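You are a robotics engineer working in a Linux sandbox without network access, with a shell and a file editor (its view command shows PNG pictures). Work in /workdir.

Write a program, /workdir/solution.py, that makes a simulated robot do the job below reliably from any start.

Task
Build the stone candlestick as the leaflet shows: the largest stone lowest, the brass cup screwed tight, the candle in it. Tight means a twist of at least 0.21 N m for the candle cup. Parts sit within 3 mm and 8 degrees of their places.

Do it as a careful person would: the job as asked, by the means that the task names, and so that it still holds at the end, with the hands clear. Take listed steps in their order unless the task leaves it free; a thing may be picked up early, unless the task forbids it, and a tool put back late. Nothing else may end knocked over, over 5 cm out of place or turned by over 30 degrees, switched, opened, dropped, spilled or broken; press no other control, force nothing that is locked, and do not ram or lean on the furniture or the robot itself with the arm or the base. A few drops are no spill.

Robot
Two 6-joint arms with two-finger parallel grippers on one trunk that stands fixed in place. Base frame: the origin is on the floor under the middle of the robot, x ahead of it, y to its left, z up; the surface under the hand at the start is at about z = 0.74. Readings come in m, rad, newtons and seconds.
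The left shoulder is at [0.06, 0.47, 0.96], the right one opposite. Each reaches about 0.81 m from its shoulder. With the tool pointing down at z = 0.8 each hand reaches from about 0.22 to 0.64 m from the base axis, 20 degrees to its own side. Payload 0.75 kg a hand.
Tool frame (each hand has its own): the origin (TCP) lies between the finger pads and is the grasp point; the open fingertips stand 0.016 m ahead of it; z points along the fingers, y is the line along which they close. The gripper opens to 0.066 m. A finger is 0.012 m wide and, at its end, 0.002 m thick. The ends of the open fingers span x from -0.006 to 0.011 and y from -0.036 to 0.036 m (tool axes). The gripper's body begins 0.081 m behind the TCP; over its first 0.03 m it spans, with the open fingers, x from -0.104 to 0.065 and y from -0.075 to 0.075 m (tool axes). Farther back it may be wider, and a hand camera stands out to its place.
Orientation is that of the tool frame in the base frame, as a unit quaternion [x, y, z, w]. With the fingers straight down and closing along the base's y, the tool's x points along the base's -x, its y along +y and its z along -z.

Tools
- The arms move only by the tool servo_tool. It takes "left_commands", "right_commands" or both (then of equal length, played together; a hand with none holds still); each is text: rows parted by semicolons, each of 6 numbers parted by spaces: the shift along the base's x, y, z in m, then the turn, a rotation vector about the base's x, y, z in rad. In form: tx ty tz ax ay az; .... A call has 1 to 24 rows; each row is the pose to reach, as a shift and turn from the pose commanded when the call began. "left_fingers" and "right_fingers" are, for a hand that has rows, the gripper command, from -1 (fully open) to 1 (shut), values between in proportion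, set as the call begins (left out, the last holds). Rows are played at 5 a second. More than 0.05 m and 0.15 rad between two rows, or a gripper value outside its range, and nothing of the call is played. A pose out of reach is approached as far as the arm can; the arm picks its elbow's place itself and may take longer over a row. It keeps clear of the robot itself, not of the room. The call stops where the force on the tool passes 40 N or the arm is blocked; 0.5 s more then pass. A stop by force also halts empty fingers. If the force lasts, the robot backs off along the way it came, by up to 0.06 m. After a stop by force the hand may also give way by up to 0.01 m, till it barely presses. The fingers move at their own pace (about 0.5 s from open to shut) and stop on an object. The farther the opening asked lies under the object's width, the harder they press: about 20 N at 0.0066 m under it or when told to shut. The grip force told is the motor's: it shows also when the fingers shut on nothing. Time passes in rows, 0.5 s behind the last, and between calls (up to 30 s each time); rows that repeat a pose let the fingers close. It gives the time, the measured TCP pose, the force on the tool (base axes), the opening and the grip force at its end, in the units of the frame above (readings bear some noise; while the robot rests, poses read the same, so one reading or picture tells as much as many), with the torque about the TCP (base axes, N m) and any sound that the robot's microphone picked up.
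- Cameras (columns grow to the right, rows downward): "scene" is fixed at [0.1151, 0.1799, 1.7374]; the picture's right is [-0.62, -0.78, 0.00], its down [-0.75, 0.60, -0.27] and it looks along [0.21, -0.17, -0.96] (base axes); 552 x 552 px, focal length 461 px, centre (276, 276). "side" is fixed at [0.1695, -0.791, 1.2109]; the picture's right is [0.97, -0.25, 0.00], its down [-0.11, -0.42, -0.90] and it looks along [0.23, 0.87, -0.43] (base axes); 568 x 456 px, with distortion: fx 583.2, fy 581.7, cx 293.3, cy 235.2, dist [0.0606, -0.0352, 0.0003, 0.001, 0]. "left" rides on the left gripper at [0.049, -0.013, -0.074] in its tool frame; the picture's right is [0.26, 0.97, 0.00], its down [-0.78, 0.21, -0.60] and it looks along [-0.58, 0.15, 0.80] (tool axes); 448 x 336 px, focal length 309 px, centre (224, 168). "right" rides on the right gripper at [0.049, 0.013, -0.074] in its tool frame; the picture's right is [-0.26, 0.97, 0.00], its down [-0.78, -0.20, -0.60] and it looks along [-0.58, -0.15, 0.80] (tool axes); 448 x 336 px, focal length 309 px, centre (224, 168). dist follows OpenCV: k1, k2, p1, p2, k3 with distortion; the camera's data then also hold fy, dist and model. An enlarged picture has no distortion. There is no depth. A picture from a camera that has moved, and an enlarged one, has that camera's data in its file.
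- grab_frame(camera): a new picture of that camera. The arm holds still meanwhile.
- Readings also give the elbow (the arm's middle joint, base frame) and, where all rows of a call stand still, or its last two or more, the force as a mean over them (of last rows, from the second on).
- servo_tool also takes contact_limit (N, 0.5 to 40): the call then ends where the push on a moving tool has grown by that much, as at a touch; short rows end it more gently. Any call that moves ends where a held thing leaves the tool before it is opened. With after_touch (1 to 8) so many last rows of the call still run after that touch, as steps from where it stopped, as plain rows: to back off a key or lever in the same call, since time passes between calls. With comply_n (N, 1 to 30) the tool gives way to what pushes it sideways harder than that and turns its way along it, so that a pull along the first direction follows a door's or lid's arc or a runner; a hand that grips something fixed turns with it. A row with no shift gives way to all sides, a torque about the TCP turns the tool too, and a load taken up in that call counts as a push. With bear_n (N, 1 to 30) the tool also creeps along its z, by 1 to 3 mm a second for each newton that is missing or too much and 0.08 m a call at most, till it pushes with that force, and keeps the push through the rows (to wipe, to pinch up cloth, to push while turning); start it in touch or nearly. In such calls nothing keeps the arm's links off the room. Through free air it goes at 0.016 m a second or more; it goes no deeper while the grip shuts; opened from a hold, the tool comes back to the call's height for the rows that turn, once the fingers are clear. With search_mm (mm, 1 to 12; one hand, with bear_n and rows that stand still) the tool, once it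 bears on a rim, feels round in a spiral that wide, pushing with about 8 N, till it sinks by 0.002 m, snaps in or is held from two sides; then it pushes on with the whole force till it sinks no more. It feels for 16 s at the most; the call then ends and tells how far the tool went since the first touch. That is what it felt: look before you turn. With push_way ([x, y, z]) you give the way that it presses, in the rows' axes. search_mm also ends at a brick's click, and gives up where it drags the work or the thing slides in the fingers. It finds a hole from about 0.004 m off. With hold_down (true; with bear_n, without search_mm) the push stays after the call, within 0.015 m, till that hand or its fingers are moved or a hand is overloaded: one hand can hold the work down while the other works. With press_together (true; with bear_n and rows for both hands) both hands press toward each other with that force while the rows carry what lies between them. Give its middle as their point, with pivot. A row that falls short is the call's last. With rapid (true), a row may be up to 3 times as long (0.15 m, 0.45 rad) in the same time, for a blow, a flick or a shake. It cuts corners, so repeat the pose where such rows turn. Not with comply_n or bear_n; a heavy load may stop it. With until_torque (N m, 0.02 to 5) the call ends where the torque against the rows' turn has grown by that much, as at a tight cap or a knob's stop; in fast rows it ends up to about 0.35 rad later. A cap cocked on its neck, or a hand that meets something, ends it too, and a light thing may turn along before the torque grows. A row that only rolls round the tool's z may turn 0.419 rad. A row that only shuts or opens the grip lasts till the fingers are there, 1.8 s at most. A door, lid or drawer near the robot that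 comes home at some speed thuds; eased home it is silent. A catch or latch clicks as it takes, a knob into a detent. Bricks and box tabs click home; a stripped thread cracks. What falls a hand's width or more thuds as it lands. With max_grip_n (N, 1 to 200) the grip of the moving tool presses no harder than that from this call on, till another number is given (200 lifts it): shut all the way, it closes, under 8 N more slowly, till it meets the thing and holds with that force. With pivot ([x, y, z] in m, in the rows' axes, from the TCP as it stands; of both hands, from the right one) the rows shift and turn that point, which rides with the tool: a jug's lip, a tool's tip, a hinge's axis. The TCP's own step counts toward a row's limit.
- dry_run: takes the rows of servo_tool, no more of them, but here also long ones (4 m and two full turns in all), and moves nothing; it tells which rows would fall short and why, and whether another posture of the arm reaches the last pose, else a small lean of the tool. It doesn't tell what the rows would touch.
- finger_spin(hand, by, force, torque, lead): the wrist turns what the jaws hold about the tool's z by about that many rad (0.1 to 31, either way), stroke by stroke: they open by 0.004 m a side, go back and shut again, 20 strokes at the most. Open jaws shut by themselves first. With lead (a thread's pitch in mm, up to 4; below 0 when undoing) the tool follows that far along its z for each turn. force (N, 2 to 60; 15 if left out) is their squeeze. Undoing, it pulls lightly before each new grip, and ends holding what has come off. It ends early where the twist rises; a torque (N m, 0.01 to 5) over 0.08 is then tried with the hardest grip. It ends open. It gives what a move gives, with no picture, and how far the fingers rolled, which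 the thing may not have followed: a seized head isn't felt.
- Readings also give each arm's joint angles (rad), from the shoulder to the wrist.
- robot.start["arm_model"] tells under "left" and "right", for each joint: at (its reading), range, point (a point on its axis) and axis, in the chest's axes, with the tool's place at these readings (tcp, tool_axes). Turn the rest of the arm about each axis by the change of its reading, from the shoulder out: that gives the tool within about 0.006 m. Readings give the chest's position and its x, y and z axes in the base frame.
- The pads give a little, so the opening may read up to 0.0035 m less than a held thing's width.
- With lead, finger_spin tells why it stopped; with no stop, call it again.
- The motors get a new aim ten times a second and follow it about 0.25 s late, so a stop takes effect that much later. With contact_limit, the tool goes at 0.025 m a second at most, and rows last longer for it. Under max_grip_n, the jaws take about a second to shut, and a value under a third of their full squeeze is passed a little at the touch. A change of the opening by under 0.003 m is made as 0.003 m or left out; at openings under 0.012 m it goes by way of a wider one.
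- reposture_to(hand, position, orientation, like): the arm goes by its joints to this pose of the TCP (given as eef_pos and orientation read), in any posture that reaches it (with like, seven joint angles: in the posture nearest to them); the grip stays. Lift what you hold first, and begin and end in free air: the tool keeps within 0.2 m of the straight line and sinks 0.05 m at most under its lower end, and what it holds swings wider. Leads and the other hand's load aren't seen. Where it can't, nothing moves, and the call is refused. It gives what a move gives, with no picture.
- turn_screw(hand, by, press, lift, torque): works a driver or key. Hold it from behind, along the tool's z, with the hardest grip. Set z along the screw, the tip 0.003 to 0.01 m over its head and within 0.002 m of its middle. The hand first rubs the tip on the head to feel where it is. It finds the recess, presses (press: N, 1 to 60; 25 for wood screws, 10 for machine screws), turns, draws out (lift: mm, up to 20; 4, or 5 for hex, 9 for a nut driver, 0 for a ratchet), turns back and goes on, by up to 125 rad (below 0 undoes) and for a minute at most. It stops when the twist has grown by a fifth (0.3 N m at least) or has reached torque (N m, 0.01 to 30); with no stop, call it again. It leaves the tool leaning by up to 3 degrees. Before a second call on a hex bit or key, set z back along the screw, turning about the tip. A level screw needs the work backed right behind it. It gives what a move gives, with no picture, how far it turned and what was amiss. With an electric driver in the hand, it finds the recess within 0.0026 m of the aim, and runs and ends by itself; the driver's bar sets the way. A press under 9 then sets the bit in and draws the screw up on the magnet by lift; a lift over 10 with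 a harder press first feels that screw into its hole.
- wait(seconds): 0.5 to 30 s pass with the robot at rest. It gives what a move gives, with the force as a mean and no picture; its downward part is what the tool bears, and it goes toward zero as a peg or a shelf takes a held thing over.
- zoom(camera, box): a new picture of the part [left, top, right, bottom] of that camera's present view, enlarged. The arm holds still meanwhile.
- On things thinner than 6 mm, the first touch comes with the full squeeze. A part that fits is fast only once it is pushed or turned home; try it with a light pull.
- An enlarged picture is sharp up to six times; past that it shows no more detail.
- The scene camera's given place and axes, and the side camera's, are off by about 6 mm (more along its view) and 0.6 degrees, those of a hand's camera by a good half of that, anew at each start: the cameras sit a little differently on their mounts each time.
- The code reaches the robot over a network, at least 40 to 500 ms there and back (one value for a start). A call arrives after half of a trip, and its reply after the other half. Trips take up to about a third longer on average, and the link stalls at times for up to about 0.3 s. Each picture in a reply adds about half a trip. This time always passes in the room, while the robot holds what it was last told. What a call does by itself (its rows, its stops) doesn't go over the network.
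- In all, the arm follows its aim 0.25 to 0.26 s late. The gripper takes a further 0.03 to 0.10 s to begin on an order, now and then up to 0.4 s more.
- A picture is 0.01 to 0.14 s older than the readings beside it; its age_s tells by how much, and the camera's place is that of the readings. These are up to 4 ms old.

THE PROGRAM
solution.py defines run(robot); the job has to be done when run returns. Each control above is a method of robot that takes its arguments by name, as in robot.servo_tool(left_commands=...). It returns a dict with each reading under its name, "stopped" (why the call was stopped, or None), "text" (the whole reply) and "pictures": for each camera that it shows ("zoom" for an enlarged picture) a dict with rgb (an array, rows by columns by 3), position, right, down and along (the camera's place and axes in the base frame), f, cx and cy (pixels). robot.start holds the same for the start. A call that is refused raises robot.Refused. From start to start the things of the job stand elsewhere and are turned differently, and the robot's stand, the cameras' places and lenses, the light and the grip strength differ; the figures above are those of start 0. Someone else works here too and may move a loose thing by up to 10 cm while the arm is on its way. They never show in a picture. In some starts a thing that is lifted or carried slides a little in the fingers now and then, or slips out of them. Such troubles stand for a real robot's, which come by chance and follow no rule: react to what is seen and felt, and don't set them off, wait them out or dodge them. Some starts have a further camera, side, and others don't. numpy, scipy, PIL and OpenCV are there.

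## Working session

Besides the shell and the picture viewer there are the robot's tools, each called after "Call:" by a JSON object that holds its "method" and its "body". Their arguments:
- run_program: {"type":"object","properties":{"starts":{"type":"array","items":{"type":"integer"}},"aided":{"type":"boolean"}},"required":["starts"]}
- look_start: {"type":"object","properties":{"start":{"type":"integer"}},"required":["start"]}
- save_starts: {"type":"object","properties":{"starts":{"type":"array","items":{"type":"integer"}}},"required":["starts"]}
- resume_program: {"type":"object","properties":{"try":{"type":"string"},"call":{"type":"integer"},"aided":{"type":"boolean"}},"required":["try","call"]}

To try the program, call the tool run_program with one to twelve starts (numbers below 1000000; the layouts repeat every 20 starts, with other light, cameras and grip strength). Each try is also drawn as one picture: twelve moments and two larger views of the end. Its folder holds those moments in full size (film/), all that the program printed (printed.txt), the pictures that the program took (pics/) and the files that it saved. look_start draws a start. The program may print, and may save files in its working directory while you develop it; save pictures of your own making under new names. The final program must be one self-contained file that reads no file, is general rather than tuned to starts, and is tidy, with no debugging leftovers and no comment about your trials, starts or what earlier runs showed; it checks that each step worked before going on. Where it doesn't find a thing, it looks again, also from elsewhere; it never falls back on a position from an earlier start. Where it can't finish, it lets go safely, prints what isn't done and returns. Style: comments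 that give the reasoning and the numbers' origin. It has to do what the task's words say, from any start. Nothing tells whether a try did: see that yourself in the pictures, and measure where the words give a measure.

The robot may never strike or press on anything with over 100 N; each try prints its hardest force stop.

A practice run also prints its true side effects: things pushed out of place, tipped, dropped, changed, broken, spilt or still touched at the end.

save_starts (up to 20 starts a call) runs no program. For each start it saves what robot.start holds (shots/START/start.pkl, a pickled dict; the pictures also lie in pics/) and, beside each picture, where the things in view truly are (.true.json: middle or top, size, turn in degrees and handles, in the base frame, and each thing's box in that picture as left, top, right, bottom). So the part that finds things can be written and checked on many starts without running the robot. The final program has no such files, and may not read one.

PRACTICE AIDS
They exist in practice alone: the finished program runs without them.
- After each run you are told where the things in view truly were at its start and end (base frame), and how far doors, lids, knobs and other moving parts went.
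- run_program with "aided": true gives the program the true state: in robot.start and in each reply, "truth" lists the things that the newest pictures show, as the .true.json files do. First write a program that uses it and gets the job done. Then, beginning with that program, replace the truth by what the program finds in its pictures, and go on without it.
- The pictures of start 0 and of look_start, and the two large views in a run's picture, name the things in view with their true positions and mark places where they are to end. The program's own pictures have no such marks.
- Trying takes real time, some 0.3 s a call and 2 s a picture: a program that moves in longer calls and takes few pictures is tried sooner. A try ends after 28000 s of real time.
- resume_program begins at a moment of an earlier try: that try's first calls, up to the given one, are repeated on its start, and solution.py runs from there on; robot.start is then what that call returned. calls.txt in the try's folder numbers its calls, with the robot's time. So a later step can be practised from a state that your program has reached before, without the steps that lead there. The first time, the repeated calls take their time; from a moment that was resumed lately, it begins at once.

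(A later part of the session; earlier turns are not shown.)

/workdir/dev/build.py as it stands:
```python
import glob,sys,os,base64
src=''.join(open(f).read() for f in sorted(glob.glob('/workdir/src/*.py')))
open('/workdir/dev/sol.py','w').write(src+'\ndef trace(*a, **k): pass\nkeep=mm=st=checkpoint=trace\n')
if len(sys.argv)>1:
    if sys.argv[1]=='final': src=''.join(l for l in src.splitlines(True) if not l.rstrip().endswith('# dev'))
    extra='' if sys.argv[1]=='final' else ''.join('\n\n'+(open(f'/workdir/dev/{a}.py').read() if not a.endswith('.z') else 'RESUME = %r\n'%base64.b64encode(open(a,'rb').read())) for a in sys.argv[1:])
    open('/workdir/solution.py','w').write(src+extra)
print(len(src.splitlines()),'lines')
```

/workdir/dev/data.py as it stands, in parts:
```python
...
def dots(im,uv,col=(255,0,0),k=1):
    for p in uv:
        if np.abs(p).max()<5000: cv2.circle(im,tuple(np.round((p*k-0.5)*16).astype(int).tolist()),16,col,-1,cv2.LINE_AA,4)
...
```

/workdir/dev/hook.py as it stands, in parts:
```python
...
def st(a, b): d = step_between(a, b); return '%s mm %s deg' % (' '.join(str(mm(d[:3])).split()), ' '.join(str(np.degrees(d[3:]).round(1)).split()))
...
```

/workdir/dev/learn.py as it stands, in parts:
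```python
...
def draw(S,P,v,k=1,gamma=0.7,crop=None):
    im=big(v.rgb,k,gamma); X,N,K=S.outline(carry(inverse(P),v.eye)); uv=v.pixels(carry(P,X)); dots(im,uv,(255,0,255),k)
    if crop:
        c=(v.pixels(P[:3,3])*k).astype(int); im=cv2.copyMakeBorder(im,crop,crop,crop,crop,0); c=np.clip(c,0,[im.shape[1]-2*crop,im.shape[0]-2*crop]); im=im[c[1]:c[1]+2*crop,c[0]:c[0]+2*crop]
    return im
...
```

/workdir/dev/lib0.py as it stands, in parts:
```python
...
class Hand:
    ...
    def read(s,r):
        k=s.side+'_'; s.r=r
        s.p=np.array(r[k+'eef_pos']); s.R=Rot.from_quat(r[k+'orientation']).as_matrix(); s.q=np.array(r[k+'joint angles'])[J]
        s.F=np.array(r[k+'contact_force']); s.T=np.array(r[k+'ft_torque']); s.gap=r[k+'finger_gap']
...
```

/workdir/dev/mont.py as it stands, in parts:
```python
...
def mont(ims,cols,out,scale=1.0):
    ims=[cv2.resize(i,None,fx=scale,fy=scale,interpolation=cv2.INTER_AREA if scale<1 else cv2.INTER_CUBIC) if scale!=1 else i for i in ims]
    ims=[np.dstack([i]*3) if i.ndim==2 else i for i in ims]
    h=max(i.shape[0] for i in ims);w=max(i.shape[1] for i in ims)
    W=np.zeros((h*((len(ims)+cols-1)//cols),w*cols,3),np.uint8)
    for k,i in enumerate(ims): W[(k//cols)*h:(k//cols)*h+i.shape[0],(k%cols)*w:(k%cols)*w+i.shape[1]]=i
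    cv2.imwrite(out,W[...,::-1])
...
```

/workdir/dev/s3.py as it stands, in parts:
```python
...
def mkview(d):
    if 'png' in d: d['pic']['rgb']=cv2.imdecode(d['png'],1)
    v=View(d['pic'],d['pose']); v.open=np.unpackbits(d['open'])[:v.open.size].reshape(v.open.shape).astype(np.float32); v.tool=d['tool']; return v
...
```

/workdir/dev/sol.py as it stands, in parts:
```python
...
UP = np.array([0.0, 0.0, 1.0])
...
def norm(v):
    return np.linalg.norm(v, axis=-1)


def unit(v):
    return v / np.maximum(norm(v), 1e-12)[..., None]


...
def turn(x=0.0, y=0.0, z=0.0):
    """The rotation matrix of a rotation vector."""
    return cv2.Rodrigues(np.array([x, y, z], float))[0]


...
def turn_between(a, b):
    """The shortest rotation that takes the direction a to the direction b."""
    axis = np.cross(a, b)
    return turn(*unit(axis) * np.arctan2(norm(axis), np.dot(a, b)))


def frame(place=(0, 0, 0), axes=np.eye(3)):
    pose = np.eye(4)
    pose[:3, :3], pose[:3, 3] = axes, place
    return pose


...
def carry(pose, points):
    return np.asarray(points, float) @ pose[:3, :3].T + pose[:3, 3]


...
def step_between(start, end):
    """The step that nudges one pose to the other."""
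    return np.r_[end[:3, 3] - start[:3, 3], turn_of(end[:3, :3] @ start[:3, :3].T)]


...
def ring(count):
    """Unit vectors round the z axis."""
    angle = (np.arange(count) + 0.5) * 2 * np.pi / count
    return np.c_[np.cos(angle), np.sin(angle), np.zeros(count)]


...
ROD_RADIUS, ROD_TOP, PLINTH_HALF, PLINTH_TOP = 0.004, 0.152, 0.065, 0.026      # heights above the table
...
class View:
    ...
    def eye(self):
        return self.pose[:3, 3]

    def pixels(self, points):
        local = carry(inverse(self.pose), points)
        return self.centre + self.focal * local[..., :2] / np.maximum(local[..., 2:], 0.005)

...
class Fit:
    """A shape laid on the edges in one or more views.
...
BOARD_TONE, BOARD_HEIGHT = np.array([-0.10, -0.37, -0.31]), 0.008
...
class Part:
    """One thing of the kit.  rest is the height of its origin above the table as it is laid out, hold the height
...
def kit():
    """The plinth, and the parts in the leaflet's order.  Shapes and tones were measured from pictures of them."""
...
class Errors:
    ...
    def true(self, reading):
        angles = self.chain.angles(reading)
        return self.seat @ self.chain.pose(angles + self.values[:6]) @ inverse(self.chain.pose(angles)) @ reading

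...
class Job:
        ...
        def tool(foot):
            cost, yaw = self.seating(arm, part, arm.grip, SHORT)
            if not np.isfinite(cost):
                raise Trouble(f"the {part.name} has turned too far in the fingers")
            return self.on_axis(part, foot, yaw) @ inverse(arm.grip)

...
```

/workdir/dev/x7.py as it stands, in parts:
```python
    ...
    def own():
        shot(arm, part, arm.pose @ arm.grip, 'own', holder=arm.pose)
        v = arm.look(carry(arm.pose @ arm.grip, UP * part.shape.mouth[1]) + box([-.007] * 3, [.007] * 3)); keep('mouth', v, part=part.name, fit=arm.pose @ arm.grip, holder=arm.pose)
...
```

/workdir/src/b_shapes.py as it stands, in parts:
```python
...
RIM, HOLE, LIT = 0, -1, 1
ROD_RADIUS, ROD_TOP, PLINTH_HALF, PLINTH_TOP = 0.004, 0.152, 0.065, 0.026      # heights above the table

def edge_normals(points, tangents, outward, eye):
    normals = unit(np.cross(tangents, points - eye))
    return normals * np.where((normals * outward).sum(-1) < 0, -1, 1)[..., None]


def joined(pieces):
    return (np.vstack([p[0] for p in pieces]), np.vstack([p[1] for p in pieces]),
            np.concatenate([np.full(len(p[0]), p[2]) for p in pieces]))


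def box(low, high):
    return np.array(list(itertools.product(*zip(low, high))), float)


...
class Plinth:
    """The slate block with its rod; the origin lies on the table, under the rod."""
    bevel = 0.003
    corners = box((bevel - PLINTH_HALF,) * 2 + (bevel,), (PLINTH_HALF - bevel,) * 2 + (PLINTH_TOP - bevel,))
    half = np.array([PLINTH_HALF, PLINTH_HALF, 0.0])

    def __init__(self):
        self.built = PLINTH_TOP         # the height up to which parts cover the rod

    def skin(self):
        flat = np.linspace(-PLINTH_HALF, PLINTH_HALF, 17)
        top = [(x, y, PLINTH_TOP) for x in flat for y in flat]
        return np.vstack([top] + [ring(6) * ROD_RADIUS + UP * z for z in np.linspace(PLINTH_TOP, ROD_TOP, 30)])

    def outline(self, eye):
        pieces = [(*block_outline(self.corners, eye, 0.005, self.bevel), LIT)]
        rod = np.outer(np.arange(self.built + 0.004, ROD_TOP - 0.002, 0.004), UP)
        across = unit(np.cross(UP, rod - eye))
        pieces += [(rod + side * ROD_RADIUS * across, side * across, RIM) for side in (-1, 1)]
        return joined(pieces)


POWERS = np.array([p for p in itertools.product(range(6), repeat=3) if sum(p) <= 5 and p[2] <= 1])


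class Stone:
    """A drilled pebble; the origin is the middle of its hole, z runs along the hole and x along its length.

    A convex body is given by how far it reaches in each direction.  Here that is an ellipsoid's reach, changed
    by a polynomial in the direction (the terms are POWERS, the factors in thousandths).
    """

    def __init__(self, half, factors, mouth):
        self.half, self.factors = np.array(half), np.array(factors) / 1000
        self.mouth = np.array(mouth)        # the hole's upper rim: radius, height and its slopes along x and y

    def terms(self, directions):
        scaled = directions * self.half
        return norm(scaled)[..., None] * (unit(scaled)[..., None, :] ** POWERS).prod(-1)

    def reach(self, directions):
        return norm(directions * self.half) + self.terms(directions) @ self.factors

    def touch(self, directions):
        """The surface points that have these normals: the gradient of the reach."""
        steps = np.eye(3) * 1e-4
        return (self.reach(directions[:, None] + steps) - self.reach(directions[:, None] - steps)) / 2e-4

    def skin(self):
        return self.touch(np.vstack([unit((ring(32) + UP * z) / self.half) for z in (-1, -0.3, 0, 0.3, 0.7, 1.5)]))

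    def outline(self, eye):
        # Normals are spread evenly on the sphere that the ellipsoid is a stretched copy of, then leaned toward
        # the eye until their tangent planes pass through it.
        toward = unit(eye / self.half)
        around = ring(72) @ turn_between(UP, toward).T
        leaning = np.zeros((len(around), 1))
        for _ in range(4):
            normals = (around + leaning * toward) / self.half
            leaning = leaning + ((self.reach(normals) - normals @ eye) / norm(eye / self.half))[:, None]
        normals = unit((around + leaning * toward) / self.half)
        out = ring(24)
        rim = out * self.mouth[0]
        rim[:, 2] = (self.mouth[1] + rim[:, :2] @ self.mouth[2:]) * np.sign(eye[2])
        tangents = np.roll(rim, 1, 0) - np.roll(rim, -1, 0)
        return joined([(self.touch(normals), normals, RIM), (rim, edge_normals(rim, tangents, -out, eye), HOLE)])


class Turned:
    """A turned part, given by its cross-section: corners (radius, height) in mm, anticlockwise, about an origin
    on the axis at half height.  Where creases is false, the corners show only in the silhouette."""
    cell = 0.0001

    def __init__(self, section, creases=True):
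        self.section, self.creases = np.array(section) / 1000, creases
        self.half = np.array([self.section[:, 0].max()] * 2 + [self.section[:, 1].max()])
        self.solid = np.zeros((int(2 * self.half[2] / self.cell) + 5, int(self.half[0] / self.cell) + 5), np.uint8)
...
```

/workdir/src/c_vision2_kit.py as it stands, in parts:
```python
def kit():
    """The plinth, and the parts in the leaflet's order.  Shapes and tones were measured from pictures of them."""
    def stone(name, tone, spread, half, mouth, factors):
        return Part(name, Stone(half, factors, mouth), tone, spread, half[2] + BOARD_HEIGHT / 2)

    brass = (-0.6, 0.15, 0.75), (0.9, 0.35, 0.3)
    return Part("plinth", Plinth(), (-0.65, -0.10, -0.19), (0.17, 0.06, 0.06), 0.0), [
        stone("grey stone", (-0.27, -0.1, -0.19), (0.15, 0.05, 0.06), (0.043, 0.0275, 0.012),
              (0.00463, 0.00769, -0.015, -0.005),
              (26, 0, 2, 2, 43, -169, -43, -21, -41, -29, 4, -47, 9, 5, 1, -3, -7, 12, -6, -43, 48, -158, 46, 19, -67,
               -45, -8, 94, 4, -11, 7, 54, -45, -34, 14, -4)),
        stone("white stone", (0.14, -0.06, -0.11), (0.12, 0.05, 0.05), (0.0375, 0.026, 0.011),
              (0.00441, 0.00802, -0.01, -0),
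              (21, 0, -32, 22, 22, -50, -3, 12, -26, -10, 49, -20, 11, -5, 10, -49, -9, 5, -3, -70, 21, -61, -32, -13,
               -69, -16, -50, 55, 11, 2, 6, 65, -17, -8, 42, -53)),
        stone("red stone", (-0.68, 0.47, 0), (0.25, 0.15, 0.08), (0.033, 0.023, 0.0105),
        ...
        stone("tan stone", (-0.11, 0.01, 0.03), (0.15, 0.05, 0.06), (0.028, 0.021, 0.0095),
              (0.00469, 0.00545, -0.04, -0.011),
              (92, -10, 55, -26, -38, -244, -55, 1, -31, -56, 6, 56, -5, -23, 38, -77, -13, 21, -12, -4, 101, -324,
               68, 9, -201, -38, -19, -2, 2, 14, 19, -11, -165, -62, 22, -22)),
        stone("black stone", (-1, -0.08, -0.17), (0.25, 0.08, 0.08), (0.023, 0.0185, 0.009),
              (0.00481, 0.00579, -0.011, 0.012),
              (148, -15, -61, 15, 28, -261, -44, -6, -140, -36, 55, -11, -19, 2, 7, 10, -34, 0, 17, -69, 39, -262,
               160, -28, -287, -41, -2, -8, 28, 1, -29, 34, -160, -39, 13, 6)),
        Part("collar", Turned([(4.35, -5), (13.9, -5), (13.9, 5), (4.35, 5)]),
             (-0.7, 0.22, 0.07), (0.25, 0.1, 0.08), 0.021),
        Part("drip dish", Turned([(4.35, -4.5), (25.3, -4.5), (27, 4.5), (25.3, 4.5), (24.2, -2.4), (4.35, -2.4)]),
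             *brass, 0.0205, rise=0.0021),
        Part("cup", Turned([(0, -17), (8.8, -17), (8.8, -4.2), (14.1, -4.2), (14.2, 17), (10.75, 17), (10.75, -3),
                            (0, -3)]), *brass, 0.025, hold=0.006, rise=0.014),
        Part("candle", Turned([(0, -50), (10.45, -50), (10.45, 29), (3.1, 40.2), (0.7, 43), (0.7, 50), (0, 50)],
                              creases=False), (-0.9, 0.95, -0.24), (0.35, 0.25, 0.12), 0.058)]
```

```bash
cd /workdir && for s in 018_start18 018_start8; do grep -v land runs/$s/trace.txt | cut -c1-170 | head -40; done; python3 - <<'EOF'
import sys; sys.path.insert(0,'dev')
from learn import *
for r in ('018_start18','018_start8','017_start4','017_start5','017_start0'):
    D=pickle.load(open(f'runs/{r}/dev.pkl','rb'))
    for d in D:
        if d['tag'] in ('exam','near'): print(r,d['tag'],d['part'],d['fit'][:3,3].round(4).tolist(),d['truth'] and d['truth']['centre'], d['plinth'][:3,3].round(4).tolist(), d['tplinth'] and d['tplinth']['centre'])
EOF
```

```text
8 survey []
8 spot [380. -40.] []
8 slide left 0.62 0.6 [470. -85.] [380. -40.]
34 gauge left [2.75 1.9 1.06 1.66 2.73 1.48] [0.74 -0.31 -0.1 -0.84 -0.58 -0.94]
39  rod 0.81 [0.3 0.3 0.4] mm [-0.1 -0. 0.1] deg
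42  gap 7.2
52 survey []
52 spot [387.4 -38.4] []
78 gauge left [1.93 2.85 3.4 4.71 1.57 2.93] [0.67 -0.63 0.05 -0.72 -0.62 -0.91]
104 gauge right [2.08 1.28 1.47 3.18 1.77 2.6 ] [0.88 0.51 -0.19 -1.73 -0.66 -0.04]
113   examine cup [0.96 0.93] [1.2 1.3 -3.1] mm [-0. 0. 0.] deg
113  take cup right cost 0.13 slant 0.0
118   near [0.96 0.93 0.84] [-0.1 -0.2 -0.2] mm [0. 0.1 -0. ] deg
122   near [0.96 0.93 0.84 0.87] [-0.1 -0. -0.1] mm [-0. 0. 0.] deg
122   waist in tool [-0.1 0.2 9.5]
124   in hand 0.93 [-0. -0.2 0.6] mm [-0.2 0. 0. ] deg gap 28.1
127   in hand 0.9 [0.1 -0. 0. ] mm [0.1 -0.8 0. ] deg gap 28.1
132   in hand 0.9 [-0.2 -0. 0.3] mm [0.3 -0.1 -0. ] deg gap 28.1
134   in hand 0.9 [0.1 0.1 -0.2] mm [-0.1 -0.1 0. ] deg gap 28.1
135   watch 0.97 [-0.2 -0.5 -0.3] mm [-0. 0. 0.] deg
135   sight [0.9 0.88] [0.2 0.1 0.2] mm [0. -0.1 0. ] deg foot [-1.2 -0.6 15.3] lean 0.3
140   in hand 0.89 [-0.1 0. -0.5] mm [-0. -0.3 -0. ] deg gap 28.2
141   watch 0.95 [-0.3 -0.6 -0.2] mm [-0. 0. 0.1] deg
141   sight [0.89 0.83] [0.1 -0. 0.5] mm [0.1 -0.1 0. ] deg foot [-0.2 0.3 -5. ] lean 0.4
142   [stopped: the arm has no room for the strokes]
142   spin time_s: 263.9
left_eef_pos: [0.1642, 0.1837, 0.9969]
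left_orientation: [0.485, 0.849, -0.087, 0.192]
left_contact_force: [0.0, 0.7, -0.1]
left_ft_torque: [-0.01, 0.02, 0.01]
left_finger_gap: 0.0656
left_gripper_force: 0.0
left_joint angles: [1.321, -0.401, 0.0, 2.244, -0.192, 0.908, 0.372]
left_elbow: [0.045, 0.5312, 1.2591]
right_eef_pos: [0.3671, -0.0477, 0.9277]
right_orientation: [0.759, 0.65, -0.019, -0.016]
right_contact_force: [3.9, 4.3, 2.2]
right_ft_torque: [-0.14, 0.19, 0.05]
right_finger_gap: 0.0275
right_gripper_force: 19.7
9 survey []
9 spot [380. -40.] []
9 slide left 0.63 0.6 [459.2 -85.4] [380. -40.]
35 gauge left [3.93 1.89 2.71 1.5 1.5 2.09] [-0.65 0.18 -0.67 1.96 2.56 4.35]
40  rod 0.83 [-0.5 0.3 -0.4] mm [-0.2 -0. 0.1] deg
42  gap 7.1
52 survey []
52 spot [385.4 -37. ] []
78 gauge left [2.3 2.46 2.25 1.85 1.27 2.03] [-0.83 0.43 -0.71 1.94 2.61 4.14]
104 gauge right [1.04 0.84 1.91 3.07 2.17 1.78] [-0.06 -0.09 -0.26 0.1 -0.72 1.62]
113   examine cup [0.93 0.9 ] [4.1 5.5 -3. ] mm [0.2 -0. -0. ] deg
113  take cup right cost 0.28 slant 0.0
118   near [0.94 0.9 0.86] [0. -0. -0.2] mm [-0.1 0.2 0. ] deg
123   near [0.94 0.9 0.85 0.88] [0. 0. -0.1] mm [0.1 0.1 -0. ] deg
123   waist in tool [-0.6 0.6 9. ]
125   in hand 0.91 [-0. -0.3 0.5] mm [-0.6 0.1 0. ] deg gap 27.9
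128   in hand 0.92 [0.2 0.1 -0.3] mm [0.5 -0.2 -0. ] deg gap 27.9
132   in hand 0.87 [0.1 -0. 0.2] mm [0.1 -0.6 -0. ] deg gap 27.9
134   in hand 0.87 [-0.1 0. 0.1] mm [0.2 0.2 0. ] deg gap 27.9
135   watch 0.96 [0.6 -0.3 0.6] mm [-0.1 -0. 0.1] deg
135   sight [0.87 0.88] [0.1 0. 0.1] mm [0. -0.1 -0. ] deg foot [-0.4 0.5 13.6] lean 0.1
139   in hand 0.89 [0.1 0.1 -0.3] mm [-0.1 0.1 0. ] deg gap 27.9
140   watch 0.95 [0.7 -0.4 0.5] mm [-0.1 -0. 0.1] deg
140   sight [0.89 0.85] [0. -0. 0.3] mm [0.1 -0. -0. ] deg foot [-0.8 0.7 -1.7] lean 0.4
141   [stopped: the arm has no room for the strokes]
141   spin time_s: 280.6
left_eef_pos: [0.1741, 0.196, 1.0103]
left_orientation: [0.422, 0.873, -0.14, 0.198]
left_contact_force: [0.4, -0.6, 0.1]
left_ft_torque: [-0.04, -0.01, -0.03]
left_finger_gap: 0.0657
left_gripper_force: 0.1
left_joint angles: [1.229, -0.492, 0.0, 2.285, -0.101, 0.866, 0.374]
left_elbow: [0.0298, 0.554, 1.253]
right_eef_pos: [0.3898, -0.0354, 0.9241]
right_orientation: [0.83, 0.557, -0.022, 0.012]
right_contact_force: [-1.7, -1.3, 0.3]
right_ft_torque: [0.01, 0.05, 0.03]
right_finger_gap: 0.0275
right_gripper_force: 18.2
018_start18 exam cup [0.4049, -0.318, 0.7619] None [0.3874, -0.0384, 0.74] None
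018_start18 exam cup [0.4049, -0.318, 0.7619] None [0.3874, -0.0384, 0.74] None
018_start18 near cup [0.4048, -0.3182, 0.7617] None [0.3874, -0.0384, 0.74] None
018_start18 near cup [0.4047, -0.3182, 0.7616] None [0.3874, -0.0384, 0.74] None
018_start18 exam candle [0.475, -0.3478, 0.7919] None [0.3874, -0.0384, 0.74] None
018_start18 exam candle [0.475, -0.3478, 0.7919] None [0.3874, -0.0384, 0.74] None
018_start18 near candle [0.4762, -0.3492, 0.7928] None [0.3874, -0.0384, 0.74] None
018_start18 near candle [0.4756, -0.3509, 0.7979] None [0.3874, -0.0384, 0.74] None
018_start8 exam cup [0.3509, -0.3613, 0.762] None [0.3854, -0.037, 0.74] None
018_start8 exam cup [0.3509, -0.3613, 0.762] None [0.3854, -0.037, 0.74] None
018_start8 near cup [0.3509, -0.3613, 0.7618] None [0.3854, -0.037, 0.74] None
018_start8 near cup [0.3509, -0.3613, 0.7617] None [0.3854, -0.037, 0.74] None
018_start8 exam candle [0.4524, -0.3691, 0.7918] None [0.3854, -0.037, 0.74] None
018_start8 exam candle [0.4524, -0.3691, 0.7918] None [0.3854, -0.037, 0.74] None
018_start8 near candle [0.4529, -0.3719, 0.798] None [0.3854, -0.037, 0.74] None
018_start8 near candle [0.4533, -0.3717, 0.7976] None [0.3854, -0.037, 0.74] None
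017_start4 exam grey stone [0.455, 0.0979, 0.7612] None [0.3846, -0.0396, 0.74] None
017_start4 exam grey stone [0.455, 0.0979, 0.7612] None [0.3846, -0.0396, 0.74] None
017_start4 near grey stone [0.4552, 0.0981, 0.7614] None [0.3846, -0.0396, 0.74] None
017_start4 near grey stone [0.4552, 0.0981, 0.7616] None [0.3846, -0.0396, 0.74] None
017_start5 exam tan stone [0.2842, -0.0093, 0.7497] None [0.4555, -0.0136, 0.74] None
017_start5 exam tan stone [0.2842, -0.0093, 0.7497] None [0.4555, -0.0136, 0.74] None
017_start5 near tan stone [0.2844, -0.0094, 0.7499] None [0.4555, -0.0136, 0.74] None
017_start5 near tan stone [0.2843, -0.0093, 0.7506] None [0.4555, -0.0136, 0.74] None
017_start5 exam grey stone [0.4874, 0.2097, 0.7533] None [0.3729, -0.0416, 0.74] None
017_start5 exam grey stone [0.4874, 0.2097, 0.7533] None [0.3729, -0.0416, 0.74] None
017_start5 near grey stone [0.4872, 0.209, 0.7538] None [0.3729, -0.0416, 0.74] None
017_start5 near grey stone [0.487, 0.2099, 0.754] None [0.3729, -0.0416, 0.74] None
017_start5 exam grey stone [0.4355, 0.1306, 0.7538] None [0.3729, -0.0416, 0.74] None
017_start5 exam grey stone [0.4355, 0.1306, 0.7538] None [0.3729, -0.0416, 0.74] None
017_start5 near grey stone [0.4357, 0.1304, 0.7539] None [0.3729, -0.0416, 0.74] None
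017_start5 near grey stone [0.4357, 0.1304, 0.754] None [0.3729, -0.0416, 0.74] None
017_start0 exam grey stone [0.3144, -0.0965, 0.7544] None [0.4824, -0.0763, 0.74] None
017_start0 exam grey stone [0.3144, -0.0965, 0.7544] None [0.4824, -0.0763, 0.74] None
017_start0 near grey stone [0.3147, -0.0967, 0.754] None [0.4824, -0.0763, 0.74] None
017_start0 near grey stone [0.3142, -0.097, 0.7541] None [0.4824, -0.0763, 0.74] None
017_start0 exam white stone [0.4482, 0.3349, 0.7562] None [0.3863, -0.0385, 0.74] None
017_start0 exam white stone [0.4482, 0.3349, 0.7562] None [0.3863, -0.0385, 0.74] None
017_start0 near white stone [0.4478, 0.3342, 0.7565] None [0.3863, -0.0385, 0.74] None
017_start0 near white stone [0.4477, 0.3342, 0.7565] None [0.3863, -0.0385, 0.74] None
017_start0 exam white stone [0.5584, 0.3381, 0.7479] None [0.3863, -0.0385, 0.74] None
017_start0 exam white stone [0.5584, 0.3381, 0.7479] None [0.3863, -0.0385, 0.74] None
017_start0 near white stone [0.558, 0.3382, 0.7481] None [0.3863, -0.0385, 0.74] None
017_start0 near white stone [0.5577, 0.3384, 0.7482] None [0.3863, -0.0385, 0.74] None
017_start0 exam white stone [0.396, 0.1108, 0.7587] None [0.3863, -0.0385, 0.74] None
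017_start0 exam white stone [0.396, 0.1108, 0.7587] None [0.3863, -0.0385, 0.74] None
017_start0 near white stone [0.3968, 0.1106, 0.7581] None [0.3863, -0.0385, 0.74] None
017_start0 near white stone [0.3969, 0.1113, 0.7588] None [0.3863, -0.0385, 0.74] None
017_start0 exam white stone [0.4067, 0.1205, 0.7581] None [0.3863, -0.0385, 0.74] None
017_start0 exam white stone [0.4067, 0.1205, 0.7581] None [0.3863, -0.0385, 0.74] None
017_start0 near white stone [0.4065, 0.1206, 0.7586] None [0.3863, -0.0385, 0.74] None
017_start0 near white stone [0.4065, 0.1206, 0.7585] None [0.3863, -0.0385, 0.74] None
```

```bash
cd /workdir && cat > dev/t6.py <<'EOF'
from learn import *
from s3 import mkview
PL=kit()[0]; ims=[]
for r in ('018_start18','018_start8','017_start4','017_start5'):
    D=pickle.load(open(f'runs/{r}/dev.pkl','rb')); d=[d for d in D if d['tag']=='side'][0]; v=mkview(d); P=d['plinth']
    im=draw(PL.shape,P,v,2,.7); dots(im,v.pixels(carry(P,ring(12)*ROD_RADIUS+UP*ROD_TOP)),(0,255,0),2); ims.append(im); print(v.focal, norm(v.eye-P[:3,3]), v.eye)
mont(ims,2,'/tmp/a.png')
EOF
python3 dev/t6.py; python3 - <<'EOF'
import json,glob
for t in json.load(open(glob.glob('/workdir/shots/0/pics/*scene.true.json')[0])): print(t)
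EOF
```

```text
548.0 0.49432967925489096 [0.12 0.25 1.05]
529.8 0.4968875688154822 [0.12 0.25 1.05]
520.3 0.4965431966460438 [ 0.1  -0.3   1.05]
548.8 0.4963426595410376 [ 0.09 -0.31  1.05]
time_s
things
```

View /tmp/a.png

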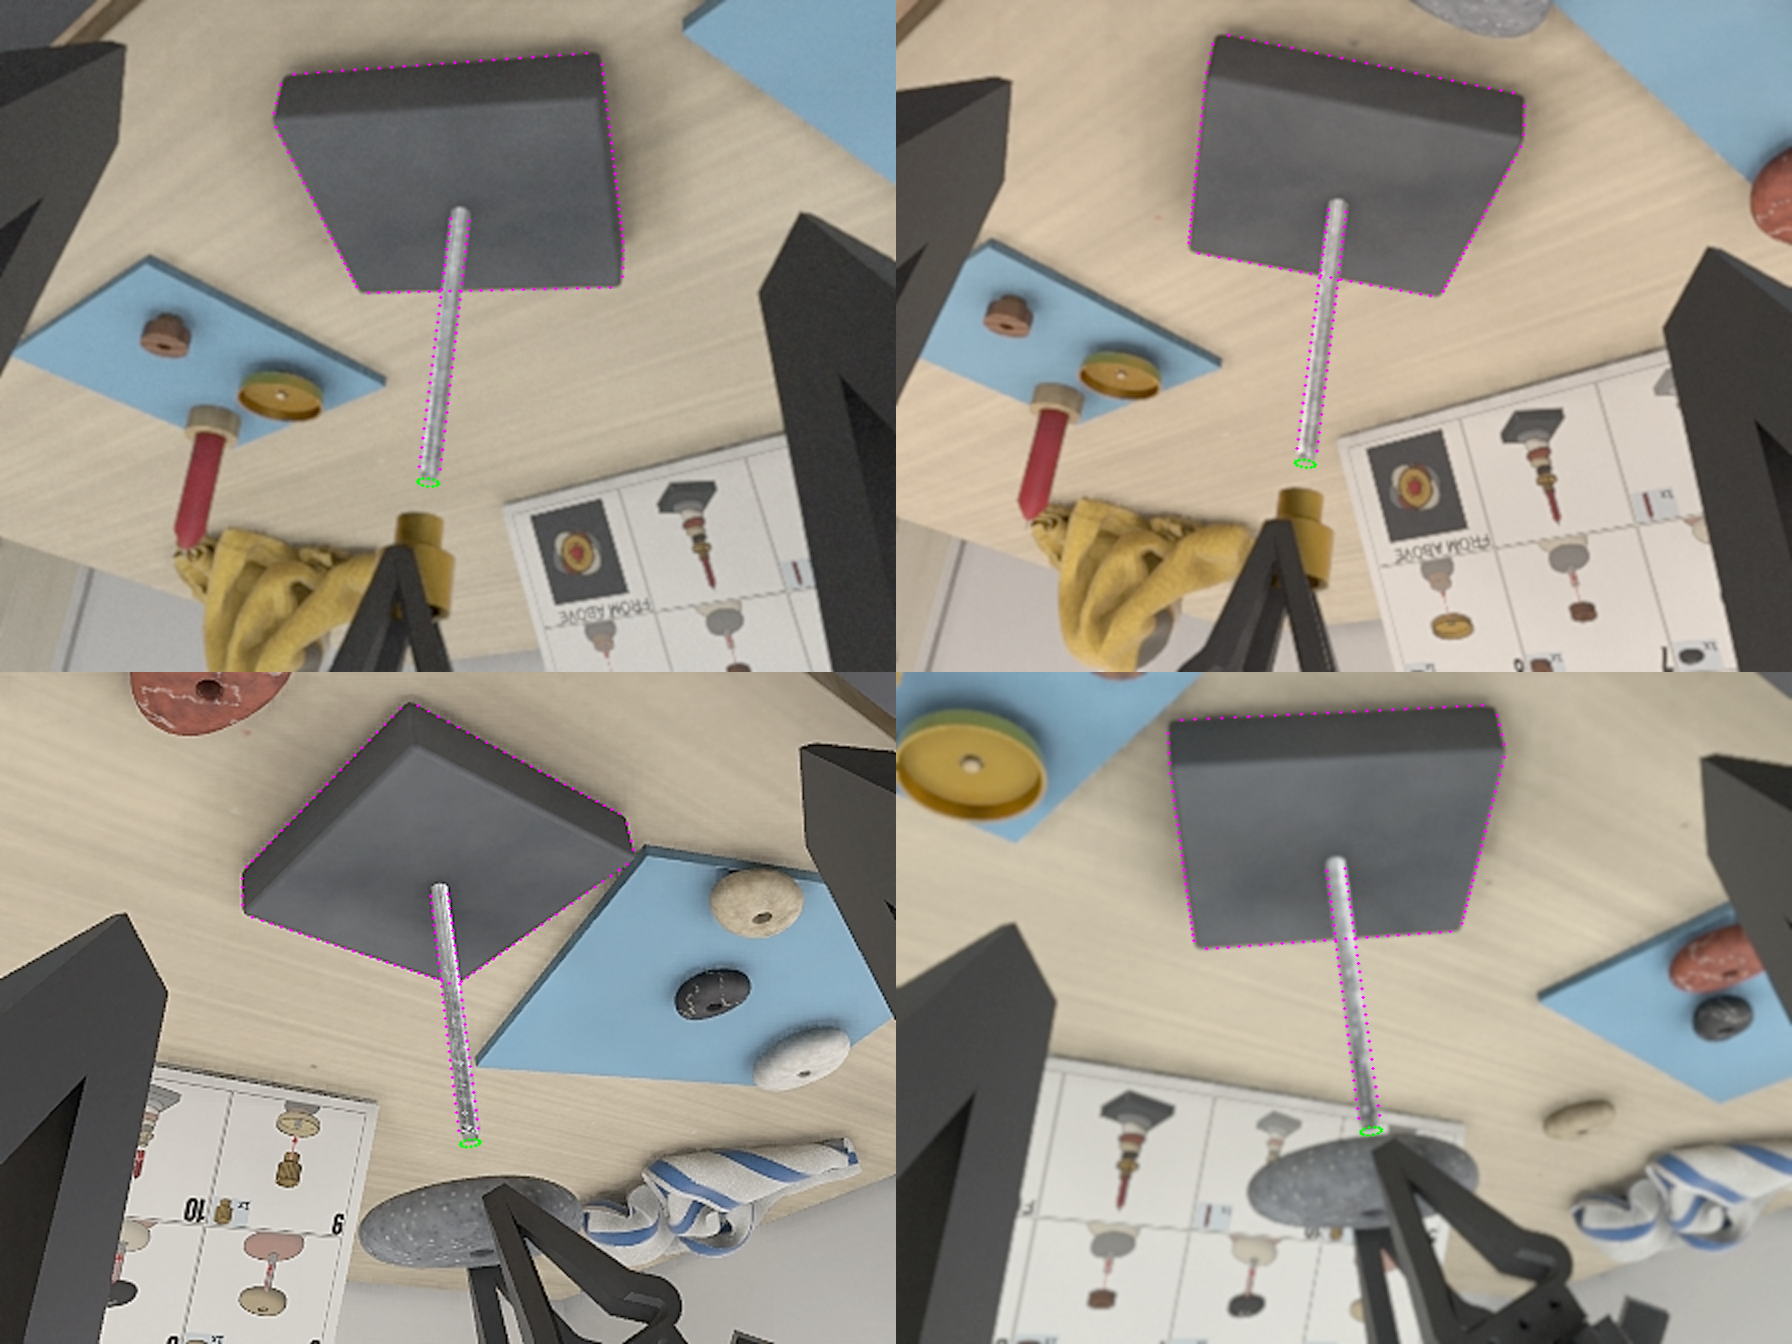

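```bash
cd /workdir
python3 - <<'EOF'
s=open('src/b_shapes.py').read()
a=s.index("POWERS = "); b=s.index("class Turned:")
s=s[:a]+'''class Stone:
    """A drilled pebble; the origin is the middle of its hole, z runs along the hole and y across its least width.

    A convex body is given by how far it reaches in each direction.  Seen from above, that is an ellipse's reach
    times a Fourier series (waves: the factors of cos 0, sin 0, cos a, sin a, ... in thousandths).  Seen from the
    side, all five stones have the same profile: a polynomial in the direction's steepness, from 0 to 1.
    """
    profile, mouth = (-1.62, 4.62, -5.38, 2.36, 0, 1), 0.00487

    def __init__(self, half, waves):
        self.half, self.waves = np.array(half) / 1000, (np.reshape(waves, (-1, 2)) @ [0.001, -0.001j])[::-1]

    def reach(self, directions):
        x, y, z = np.moveaxis(directions * self.half, -1, 0)
        plan = np.hypot(x, y) * np.polyval(self.waves, np.exp(1j * np.arctan2(y, x))).real
        return np.hypot(plan, z) * np.polyval(self.profile, np.arctan2(np.abs(z), plan) * 2 / np.pi)

    def touch(self, directions):
        """The surface points that have these normals: the gradient of the reach."""
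        steps = np.eye(3) * 1e-4
        return (self.reach(directions[:, None] + steps) - self.reach(directions[:, None] - steps)) / 2e-4

    def skin(self):
        return self.touch(np.vstack([unit((ring(32) + UP * z) / self.half) for z in (-9, -2, -0.6, 0, 0.6, 2, 9)]))

    def outline(self, eye):
        # Normals are spread evenly on the sphere that the ellipsoid is a stretched copy of, then leaned toward
        # the eye until their tangent planes pass through it.
        toward = unit(eye / self.half)
        around = ring(72) @ turn_between(UP, toward).T
        leaning = np.zeros((len(around), 1))
        for _ in range(4):
            normals = (around + leaning * toward) / self.half
            leaning = leaning + ((self.reach(normals) - normals @ eye) / norm(eye / self.half))[:, None]
        normals = unit((around + leaning * toward) / self.half)
        pieces = [(self.touch(normals), normals, RIM)]
        if abs(unit(eye)[2]) > 0.35:        # seen more flatly, the hole's mouth is a mere shade
            out = ring(16)
            rim = out * self.mouth + UP * (self.half[2] - 0.0004) * np.sign(eye[2])
            pieces.append((rim, edge_normals(rim, np.cross(UP, out), -out, eye), HOLE))
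        return joined(pieces)


'''+s[b:]
s=s.replace("0.004, 0.152, 0.065, 0.026  ","0.004, 0.152, 0.065, 0.028  ")
s=s.replace('''"""The slate block with its rod; the origin lies on the table, under the rod."""
    bevel = 0.003
    corners = box((bevel - PLINTH_HALF,) * 2 + (bevel,), ''','''"""The slate block, which stands 2 mm off the table, with its rod; the origin lies on the table under the rod."""
    bevel = 0.003
    corners = box((bevel - PLINTH_HALF,) * 2 + (0.002 + bevel,), ''')
open('src/b_shapes.py','w').write(s)
EOF
cat > dev/mkparts.py <<'EOF'
import pickle,sys,textwrap,numpy as np
M=pickle.load(open('dev/stones2.pkl','rb'))
TONE=dict(grey=((-0.27,-0.10,-0.19),(0.15,0.05,0.06)),white=((0.14,-0.06,-0.11),(0.12,0.05,0.05)),red=((-0.68,0.47,0.0),(0.25,0.15,0.08)),tan=((-0.11,0.01,0.03),(0.15,0.05,0.06)),black=((-1.0,-0.08,-0.17),(0.25,0.08,0.08)))
def plan(h,p,a):
    x,y=np.cos(a)*h[0],np.sin(a)*h[1]; f=np.arctan2(y,x)[:,None]*np.arange(1,7); return np.hypot(x,y)*(1+p[0]+np.cos(f)@p[1:7]+np.sin(f)@p[7:13])
ROT={}
for k,(h,p,m,_) in M.items():
    a=np.radians(np.arange(60,120,.05)); w=plan(h,p,a)+plan(h,p,a+np.pi); rot=a[w.argmin()]-np.pi/2; ROT[k]=rot
    e=plan(h,p,rot+np.arange(4)*np.pi/2); H=np.round([(e[0]+e[2])*500,(e[1]+e[3])*500,h[2]*1000],1)
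    f=np.linspace(0,2*np.pi,360,endpoint=False); a=np.arctan2(np.sin(f)/H[1],np.cos(f)/H[0]); y=plan(h,p,a+rot)*1000/np.hypot(np.cos(a)*H[0],np.sin(a)*H[1])
    A=np.stack([g(j*f) for j in range(7) for g in (np.cos,np.sin)],1); c=np.round(np.linalg.lstsq(A,y,rcond=None)[0]*1000).astype(int)
    t=lambda v,d:'('+', '.join(f'{round(float(x),d):g}' for x in v)+')'
    print(f'        stone("{k} stone", {t(TONE[k][0],2)}, {t(TONE[k][1],2)}, {t(H,1)},\n              {t(c,0)}),'); print(k,np.degrees(rot).round(1),(np.abs(A@c/1000-y).max()*H[0]).round(2),file=sys.stderr)
pickle.dump(ROT,open('dev/rot.pkl','wb'))
EOF
python3 dev/mkparts.py > /tmp/st.txt; cat /tmp/st.txt
python3 - <<'EOF'
s=open('/workdir/src/c_vision2_kit.py').read()
a=s.index('        stone("grey'); b=s.index('        Part("collar"')
s=s[:a]+open('/tmp/st.txt').read()+s[b:]
s=s.replace('''half, mouth, factors):
        return Part(name, Stone(half, factors, mouth), tone, spread, half[2] + BOARD_HEIGHT / 2)''','''half, waves):
        return Part(name, Stone(half, waves), tone, spread, half[2] / 1000 + BOARD_HEIGHT / 2)''')
open('/workdir/src/c_vision2_kit.py','w').write(s)
EOF
python3 dev/build.py
```

```text
        stone("grey stone", (-0.27, -0.1, -0.19), (0.15, 0.05, 0.06), (44.1, 28.1, 12),
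              (1002, 0, 21, -15, -2, 4, 26, 24, -3, -2, -5, 1, 1, -2)),
        stone("white stone", (0.14, -0.06, -0.11), (0.12, 0.05, 0.05), (38.5, 26.6, 11),
              (996, 0, -24, -14, 2, -3, 18, -18, 5, 0, -11, 9, -3, 1)),
        stone("red stone", (-0.68, 0.47, 0), (0.25, 0.15, 0.08), (33.7, 23.5, 10.5),
              (1001, 0, 26, 9, -4, 0, 2, -38, -1, 0, 3, 0, 3, 1)),
        stone("tan stone", (-0.11, 0.01, 0.03), (0.15, 0.05, 0.06), (28.7, 21.5, 9.5),
              (1000, 0, 18, 31, -2, 4, 14, 31, 1, -1, -2, 3, 2, -2)),
        stone("black stone", (-1, -0.08, -0.17), (0.25, 0.08, 0.08), (23.6, 19, 9),
              (1000, 0, -13, -22, -3, 2, 7, 36, -2, 0, -6, 3, 3, -1)),
1505 linesgrey 12.2 0.12
white 1.5 0.07
red 6.2 0.06
tan 4.6 0.05
black 3.7 0.04
```

```bash
cd /workdir && cat dev/x6.py; grep -v land runs/017_start4/trace.txt | cut -c1-200 | sed -n 1,60p
```

```text
import os
def main(job):
    N = int(os.getcwd().split('start')[-1]); rng = np.random.default_rng(N); job.look_round(); job.prepare(); checkpoint(job)
    part = job.parts[{4: 0, 5: 0, 14: 0, 3: 1, 8: 2, 12: 4, 15: 3, 16: 2, 2: 5, 9: 6, 6: 4, 0: 1}.get(N % 20, 0)]
    job.parts.remove(part); job.parts.insert(0, part); S = job.robot; L = []; t0 = time.time(); k = int(rng.integers(4)); entry = job.entry(part); arm = None
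    while time.time() - t0 < 900 and len(L) < 20:
        if arm is None: arm = job.fetch(part); job.stand_by(arm.other); far = True; g0 = arm.grip
        cost, yaw = job.seating(arm, part, arm.grip, .09)
        if not np.isfinite(cost) or norm(step_between(g0, arm.grip)[3:]) > .3 or norm(step_between(g0, arm.grip)[:3]) > .006:
            arm.steer(shifted(arm.pose, UP * .03), .01); job.put_down(arm); arm = None; continue
        tool = lambda f, o=0: shifted(job.on_axis(part, f, yaw) @ inverse(arm.grip), o); foot = lambda: carry(arm.grip, -UP * part.half[2])
        where = lambda: carry(arm.pose, foot()) - job.on_axis(part, entry - part.half[2])[:3, 3]
        if far: arm.travel(tool(entry + .03), .008); far = False
        arm.land(tool(entry + .012), foot(), tries=1); job.sight(arm)
        k += 1; mode = k % 4; o = ring(36)[rng.integers(36)] * rng.choice([0, .001, .002])
        arm.land(tool(entry + .004, o), foot(), tries=2); w0 = where(); g = arm.grip; h0 = arm.pose; ws = []; d = w0[2] + .018
        if mode == 0: r = arm.wiggle(d, 0)
        elif mode == 1: r = arm.wiggle(d, .002)
        elif mode == 2: r = arm.wiggle(d / 2, .0035, 24, 8); ws.append(where()); r = arm.wiggle(d / 2, .0035, 24, 8)
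        else: r = arm.wiggle(d / 2, .002, 24, 5); ws.append(where()); r = arm.wiggle(d / 2, .002, 24, 5)
        w1 = where(); tr = np.array(S.truth.get(part.name, {}).get('centre', [0, 0, 0])); in_hand(arm); w2 = where()
        sl = step_between(g, arm.grip); more = None
        if w2[2] > -.012 and norm(sl[3:]) < .2: arm.wiggle(.003, .003, 24, 8); in_hand(arm); more = mm(where())
        L.append((part.name, mode, o, w0, w1, w2, sl, more)); pickle.dump(L, open('log.pkl', 'wb'))
        trace('TRIAL', part.name, 'mode', mode, 'hover', mm(h0[:3, :3].T @ (w0 * [1, 1, 0]))[:2], mm(w0[2]), 'mid', mm([w[2] for w in ws]), 'hand', mm(w1[2]), 'foot', mm(w2), 'slip', st(g, arm.grip), 'more', more)
        arm.wiggle(-(.03 - where()[2]), .0015, 12); arm.steer(shifted(arm.pose, UP * max(.015 - where()[2], 0)), .006); in_hand(arm)
8 survey []
8 spot [380. -40.] []
8 slide left 0.6 0.6 [465. -62.6] [380. -40.]
34 gauge left [1.84 1.31 1.73 1.46 0.91 1.85] [-0.13 0.18 0.32 0.08 -0.87 -3.72]
39  rod 0.86 [-0.3 -0.6 -0.2] mm [-0. 0. -0.] deg
44  gap 7.1
54 survey []
54 spot [384.6 -39.6] []
80 gauge left [2.11 3.11 2.14 1.51 1.45 2.43] [-0.17 0.23 0.31 0.06 -0.87 -3.83]
106 gauge right [1.34 1.57 2.06 4.54 2.68 2.71] [-0.27 0.49 -0.25 0.79 -1.3 0.03]
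116   examine grey stone [0.86 0.82] [5.1 5. 1.2] mm [-0.6 -0.7 5.9] deg
116  take grey stone left cost 0.99 slant 26.0
124   near [0.85 0.81 0.93] [0.2 0.1 0.2] mm [0.4 0. 0.7] deg
128   near [0.85 0.8 0.93 0.79] [-0. -0. 0.2] mm [0.2 0.3 0.1] deg
128   waist in tool [3.8 0.1 9.2]
130   in hand 0.8 [-0.5 -0.7 0.8] mm [-0.7 -0.8 2.8] deg gap 54.6
133   in hand 0.77 [-0.1 -0.1 0.1] mm [-0. 0.1 0.1] deg gap 54.6
141   in hand 0.82 [-0.2 0.1 0.1] mm [0.2 -0. 0.2] deg gap 54.6
142   watch 0.89 [0.7 -0.7 0.3] mm [-0.1 -0.1 -0.2] deg
142   sight [0.8 0.7] [0. -0.3 -0.5] mm [-0. -0.2 -0.2] deg foot [-0.8 -0.7 25.9] lean 1.5
147   in hand 0.77 [-0.6 0.8 1. ] mm [6.5 5. 1.4] deg gap 54.6
149   in hand 0.75 [0.5 -0.5 -0.1] mm [4. 2.6 -0.7] deg gap 54.6
149 TRIAL grey stone mode 3 hover [-1.6 2.4] 4.2 mid [2.1] hand 1.3 foot [3.1 -4.7 2.7] slip [-0.2 0. -0.9] mm [0.1 13. -1. ] deg more [3.1 -4.9 2.3]
153   in hand 0.67 [-1.6 1.8 1.3] mm [-0. 0.2 3.3] deg gap 54.6
155   in hand 0.67 [-0. 0.4 -0.2] mm [-1.6 -0.3 -0.2] deg gap 54.6
156   watch 0.9 [0.7 -0.7 0.3] mm [-0.1 -0.1 -0.1] deg
156   sight [0.63 0.6 ] [-0.3 0.2 -0. ] mm [0. 0.3 0.5] deg foot [1.9 -2.2 27.5] lean 2.8
160   in hand 0.67 [0.7 2.5 -0.2] mm [-2.5 6.1 11.1] deg gap 54.6
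160 TRIAL grey stone mode 0 hover [1.5 -3.1] 5.2 mid [] hand 2.3 foot [-1.6 -4.2 2.7] slip [0.8 2.5 -0.3] mm [-2.9 4.1 -11.9] deg more None
165   in hand 0.68 [-0. 0.4 -0. ] mm [-0.4 0.6 1.8] deg gap 54.6
166 Traceback (most recent call last):
  File "solution.py", line 1570, in run
    job = restore(robot) if RESUME else Job(robot); JOB.append(job); main(job); print('done', robot.n, round(time.time() - t0))
                                                                     ~~~~^^^^^
  File "solution.py", line 1585, in main
    arm.steer(shifted(arm.pose, UP * .03), .01); job.put_down(arm); arm = None; continue
                                                 ~~~~~~~~~~~~^^^^^
  File "solution.py", line 1325, in put_down
    raise Trouble(f"there is no room to put the {part.name} down")
<run_path>.Trouble: there is no room to put the grey stone down
```

```bash
cd /workdir && cat > dev/t7.py <<'EOF'
from learn import *
from s3 import mkview
import glob
K={p.name:p for p in kit()[1]}
for r in sorted(glob.glob('runs/017_*')):
    D=pickle.load(open(f'{r}/dev.pkl','rb')); out=[]; M=[]
    for a,b in zip(D,D[1:]):
        if a['tag']=='held' and b['tag']=='side':
            p=K[a['part']]; S=p.shape; own,side=mkview(a),mkview(b); g=b['fit']
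            if isinstance(S,Stone): g=g@frame(-UP*.003)
            f=max((Fit(S,g@frame(axes=turn(z=y)),[own,side],[.003]*3+[.1]*3,.004,.0002) for y in ((0,.15,-.15,np.pi) if isinstance(S,Stone) else (0,))),key=lambda f:f.match)
            f=Fit(S,f.pose,[own,side],[.003]*3+[.1]*3,.001,.0002)
            h=Fit(S,f.pose,[own],[.003]*3+[.1]*3,.001,.0002); R=own.tool[:3,:3]
            ft=-UP*p.half[2]; out.append(np.r_[1000*R.T@(carry(h.pose,ft)-carry(f.pose,ft)),np.degrees(R.T@step_between(f.pose,h.pose)[3:]),1000*(carry(f.pose,ft)-carry(b['fit'],ft))[:2]]); M.append([*f.matches,h.match])
    if out: print(r[9:],a.get('part'),len(out),'mean',np.mean(out,0),'sd',np.std(out,0),np.mean(M,0))
EOF
python3 dev/t7.py
```

```text
start0 white stone 5 mean [ 0.19  0.02 -0.25 -0.15 -0.11  0.01  2.42 -2.45] sd [0.09 0.05 0.15 0.08 0.05 0.05 1.82 1.96] [0.9  0.88 0.9 ]
start12 black stone 3 mean [-0.21 -0.05  0.83 -0.09 -0.15  0.52  0.58 -0.17] sd [0.05 0.   0.05 0.07 0.04 0.02 0.07 0.04] [0.95 0.98 0.97]
start14 grey stone 4 mean [ 0.55 -0.15  0.11 -0.04 -0.04 -0.01  3.14 -0.94] sd [0.28 0.1  0.25 0.02 0.04 0.08 2.61 0.69] [0.94 0.98 0.94]
start16 red stone 16 mean [ 0.43 -0.26  0.83 -0.12 -0.14  0.36  0.18  0.02] sd [0.07 0.03 0.11 0.08 0.05 0.13 0.23 0.2 ] [0.91 0.96 0.92]
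start2 collar 16 mean [-0.26 -0.15  0.62 -0.04 -0.02  0.02  0.   -0.02] sd [0.55 0.07 0.26 0.07 0.08 0.04 0.02 0.07] [0.96 0.87 0.97]
start3 white stone 15 mean [ 0.55 -0.27  0.23  0.01 -0.25 -0.19  0.41 -0.6 ] sd [0.54 0.2  0.37 0.26 0.46 0.65 1.73 1.76] [0.82 0.89 0.84]
start4 grey stone 2 mean [-0.26  0.02  0.22  0.02 -0.07  0.09  3.45 -1.32] sd [0.05 0.02 0.   0.02 0.02 0.08 2.08 0.49] [0.96 0.97 0.95]
start5 grey stone 8 mean [ 0.47 -0.13 -0.42 -0.15 -0.09  0.03  0.96 -0.67] sd [0.08 0.02 0.18 0.03 0.05 0.11 1.1  1.03] [0.92 0.95 0.93]
start6 black stone 7 mean [ 0.12 -0.09  0.22 -0.08 -0.1   0.18  0.29 -0.07] sd [0.11 0.04 0.13 0.03 0.03 0.06 0.14 0.08] [0.96 0.99 0.96]
start8 red stone 6 mean [ 0.14 -0.12  0.29  0.03 -0.01  0.02  0.5  -0.22] sd [0.05 0.02 0.07 0.02 0.02 0.04 0.11 0.06] [0.91 0.99 0.91]
start9 drip dish 4 mean [-0.01 -0.   -0.26  0.02 -0.04 -0.01  0.01  0.  ] sd [0.14 0.05 0.14 0.02 0.04 0.01 0.02 0.01] [0.73 0.72 0.73]
```

```bash
cd /workdir && python3 - <<'EOF'
import sys; sys.path.insert(0,'dev')
from learn import *
from s3 import mkview
K={p.name:p for p in kit()[1]}; ims=[]
for r in ('018_start18','018_start8'):
    D=[d for d in pickle.load(open(f'runs/{r}/dev.pkl','rb')) if d.get('part')=='candle']; print([d['tag'] for d in D])
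    for i in (0,1,2,3,4,8):
        d=D[i]; v=mkview(d); P=d['fit'].copy()
        if i<4: P=D[3]['fit'].copy(); P[2,3]=.7955
        ims.append(draw(K['candle'].shape,P,v,1,.7))
mont(ims,4,'/tmp/a.png')
EOF
grep -A28 "spin time" runs/018_start18/trace.txt | tail -14 | cut -c1-250; grep -n "finger_spin" -B3 -A3 runs/018_start18/calls.txt | cut -c1-250
```

```text
['exam', 'exam', 'near', 'near', 'held', 'held', 'held', 'held', 'side', 'held', 'side', 'held', 'held', 'side', 'held', 'side', 'held', 'held', 'side', 'held', 'side', 'held', 'held', 'side', 'held', 'side', 'held']
['exam', 'exam', 'near', 'near', 'held', 'held', 'held', 'held', 'side', 'held', 'side', 'held', 'held', 'side', 'held', 'side', 'held', 'held', 'side', 'held', 'side', 'held', 'held', 'side', 'held', 'side', 'held']
right_joint angles: [0.927, 0.654, 0.0, 1.031, 0.04, 1.484, 2.648]
right_elbow: [0.198, -0.2859, 1.1619]
chest position: [0.0001, -0.0, 0.96]
chest axes: [[1.0, 0.0, 0.0], [0.0, 1.0, 0.0], [0.0, 0.0, 1.0]]
fingers rolled: 2.88
strokes: 5
stopped: the arm has no room for the strokes the arm has no room for the strokes ['stopped', 'text', 'time_s', 'left_eef_pos', 'left_orientation', 'left_contact_force', 'left_ft_torque', 'left_finger_gap', 'left_gripper_force', 'left_joint angles', '
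143   watch 0.95 [-0.3 -0.5 -0.3] mm [-0.1 0. 0.1] deg
146   watch 0.95 [-0.3 -0.5 -0.2] mm [-0.1 0. 0.1] deg
146   in place 0.53 0.51 [0.4 0.1 -1.2] mm [1.9 1.2 -1.2] deg
154   examine candle [0.8 0.68] [1.1 2.7 -6.1] mm [0.2 0.1 -0. ] deg
154  take candle right cost 0.12 slant 9.0
160   near [0.79 0.66 0.85] [1.3 -1.4 0.9] mm [-0.1 -0. 0. ] deg
161    land [-0.8 1.3 -0.1]
139-139 233.2 s servo_tool
140-140 233.2 s grab_frame
141-141 233.4 s zoom
142:142 263.9 s finger_spin
143-143 264.0 s zoom
144-144 266.1 s servo_tool
145-145 267.6 s servo_tool
```

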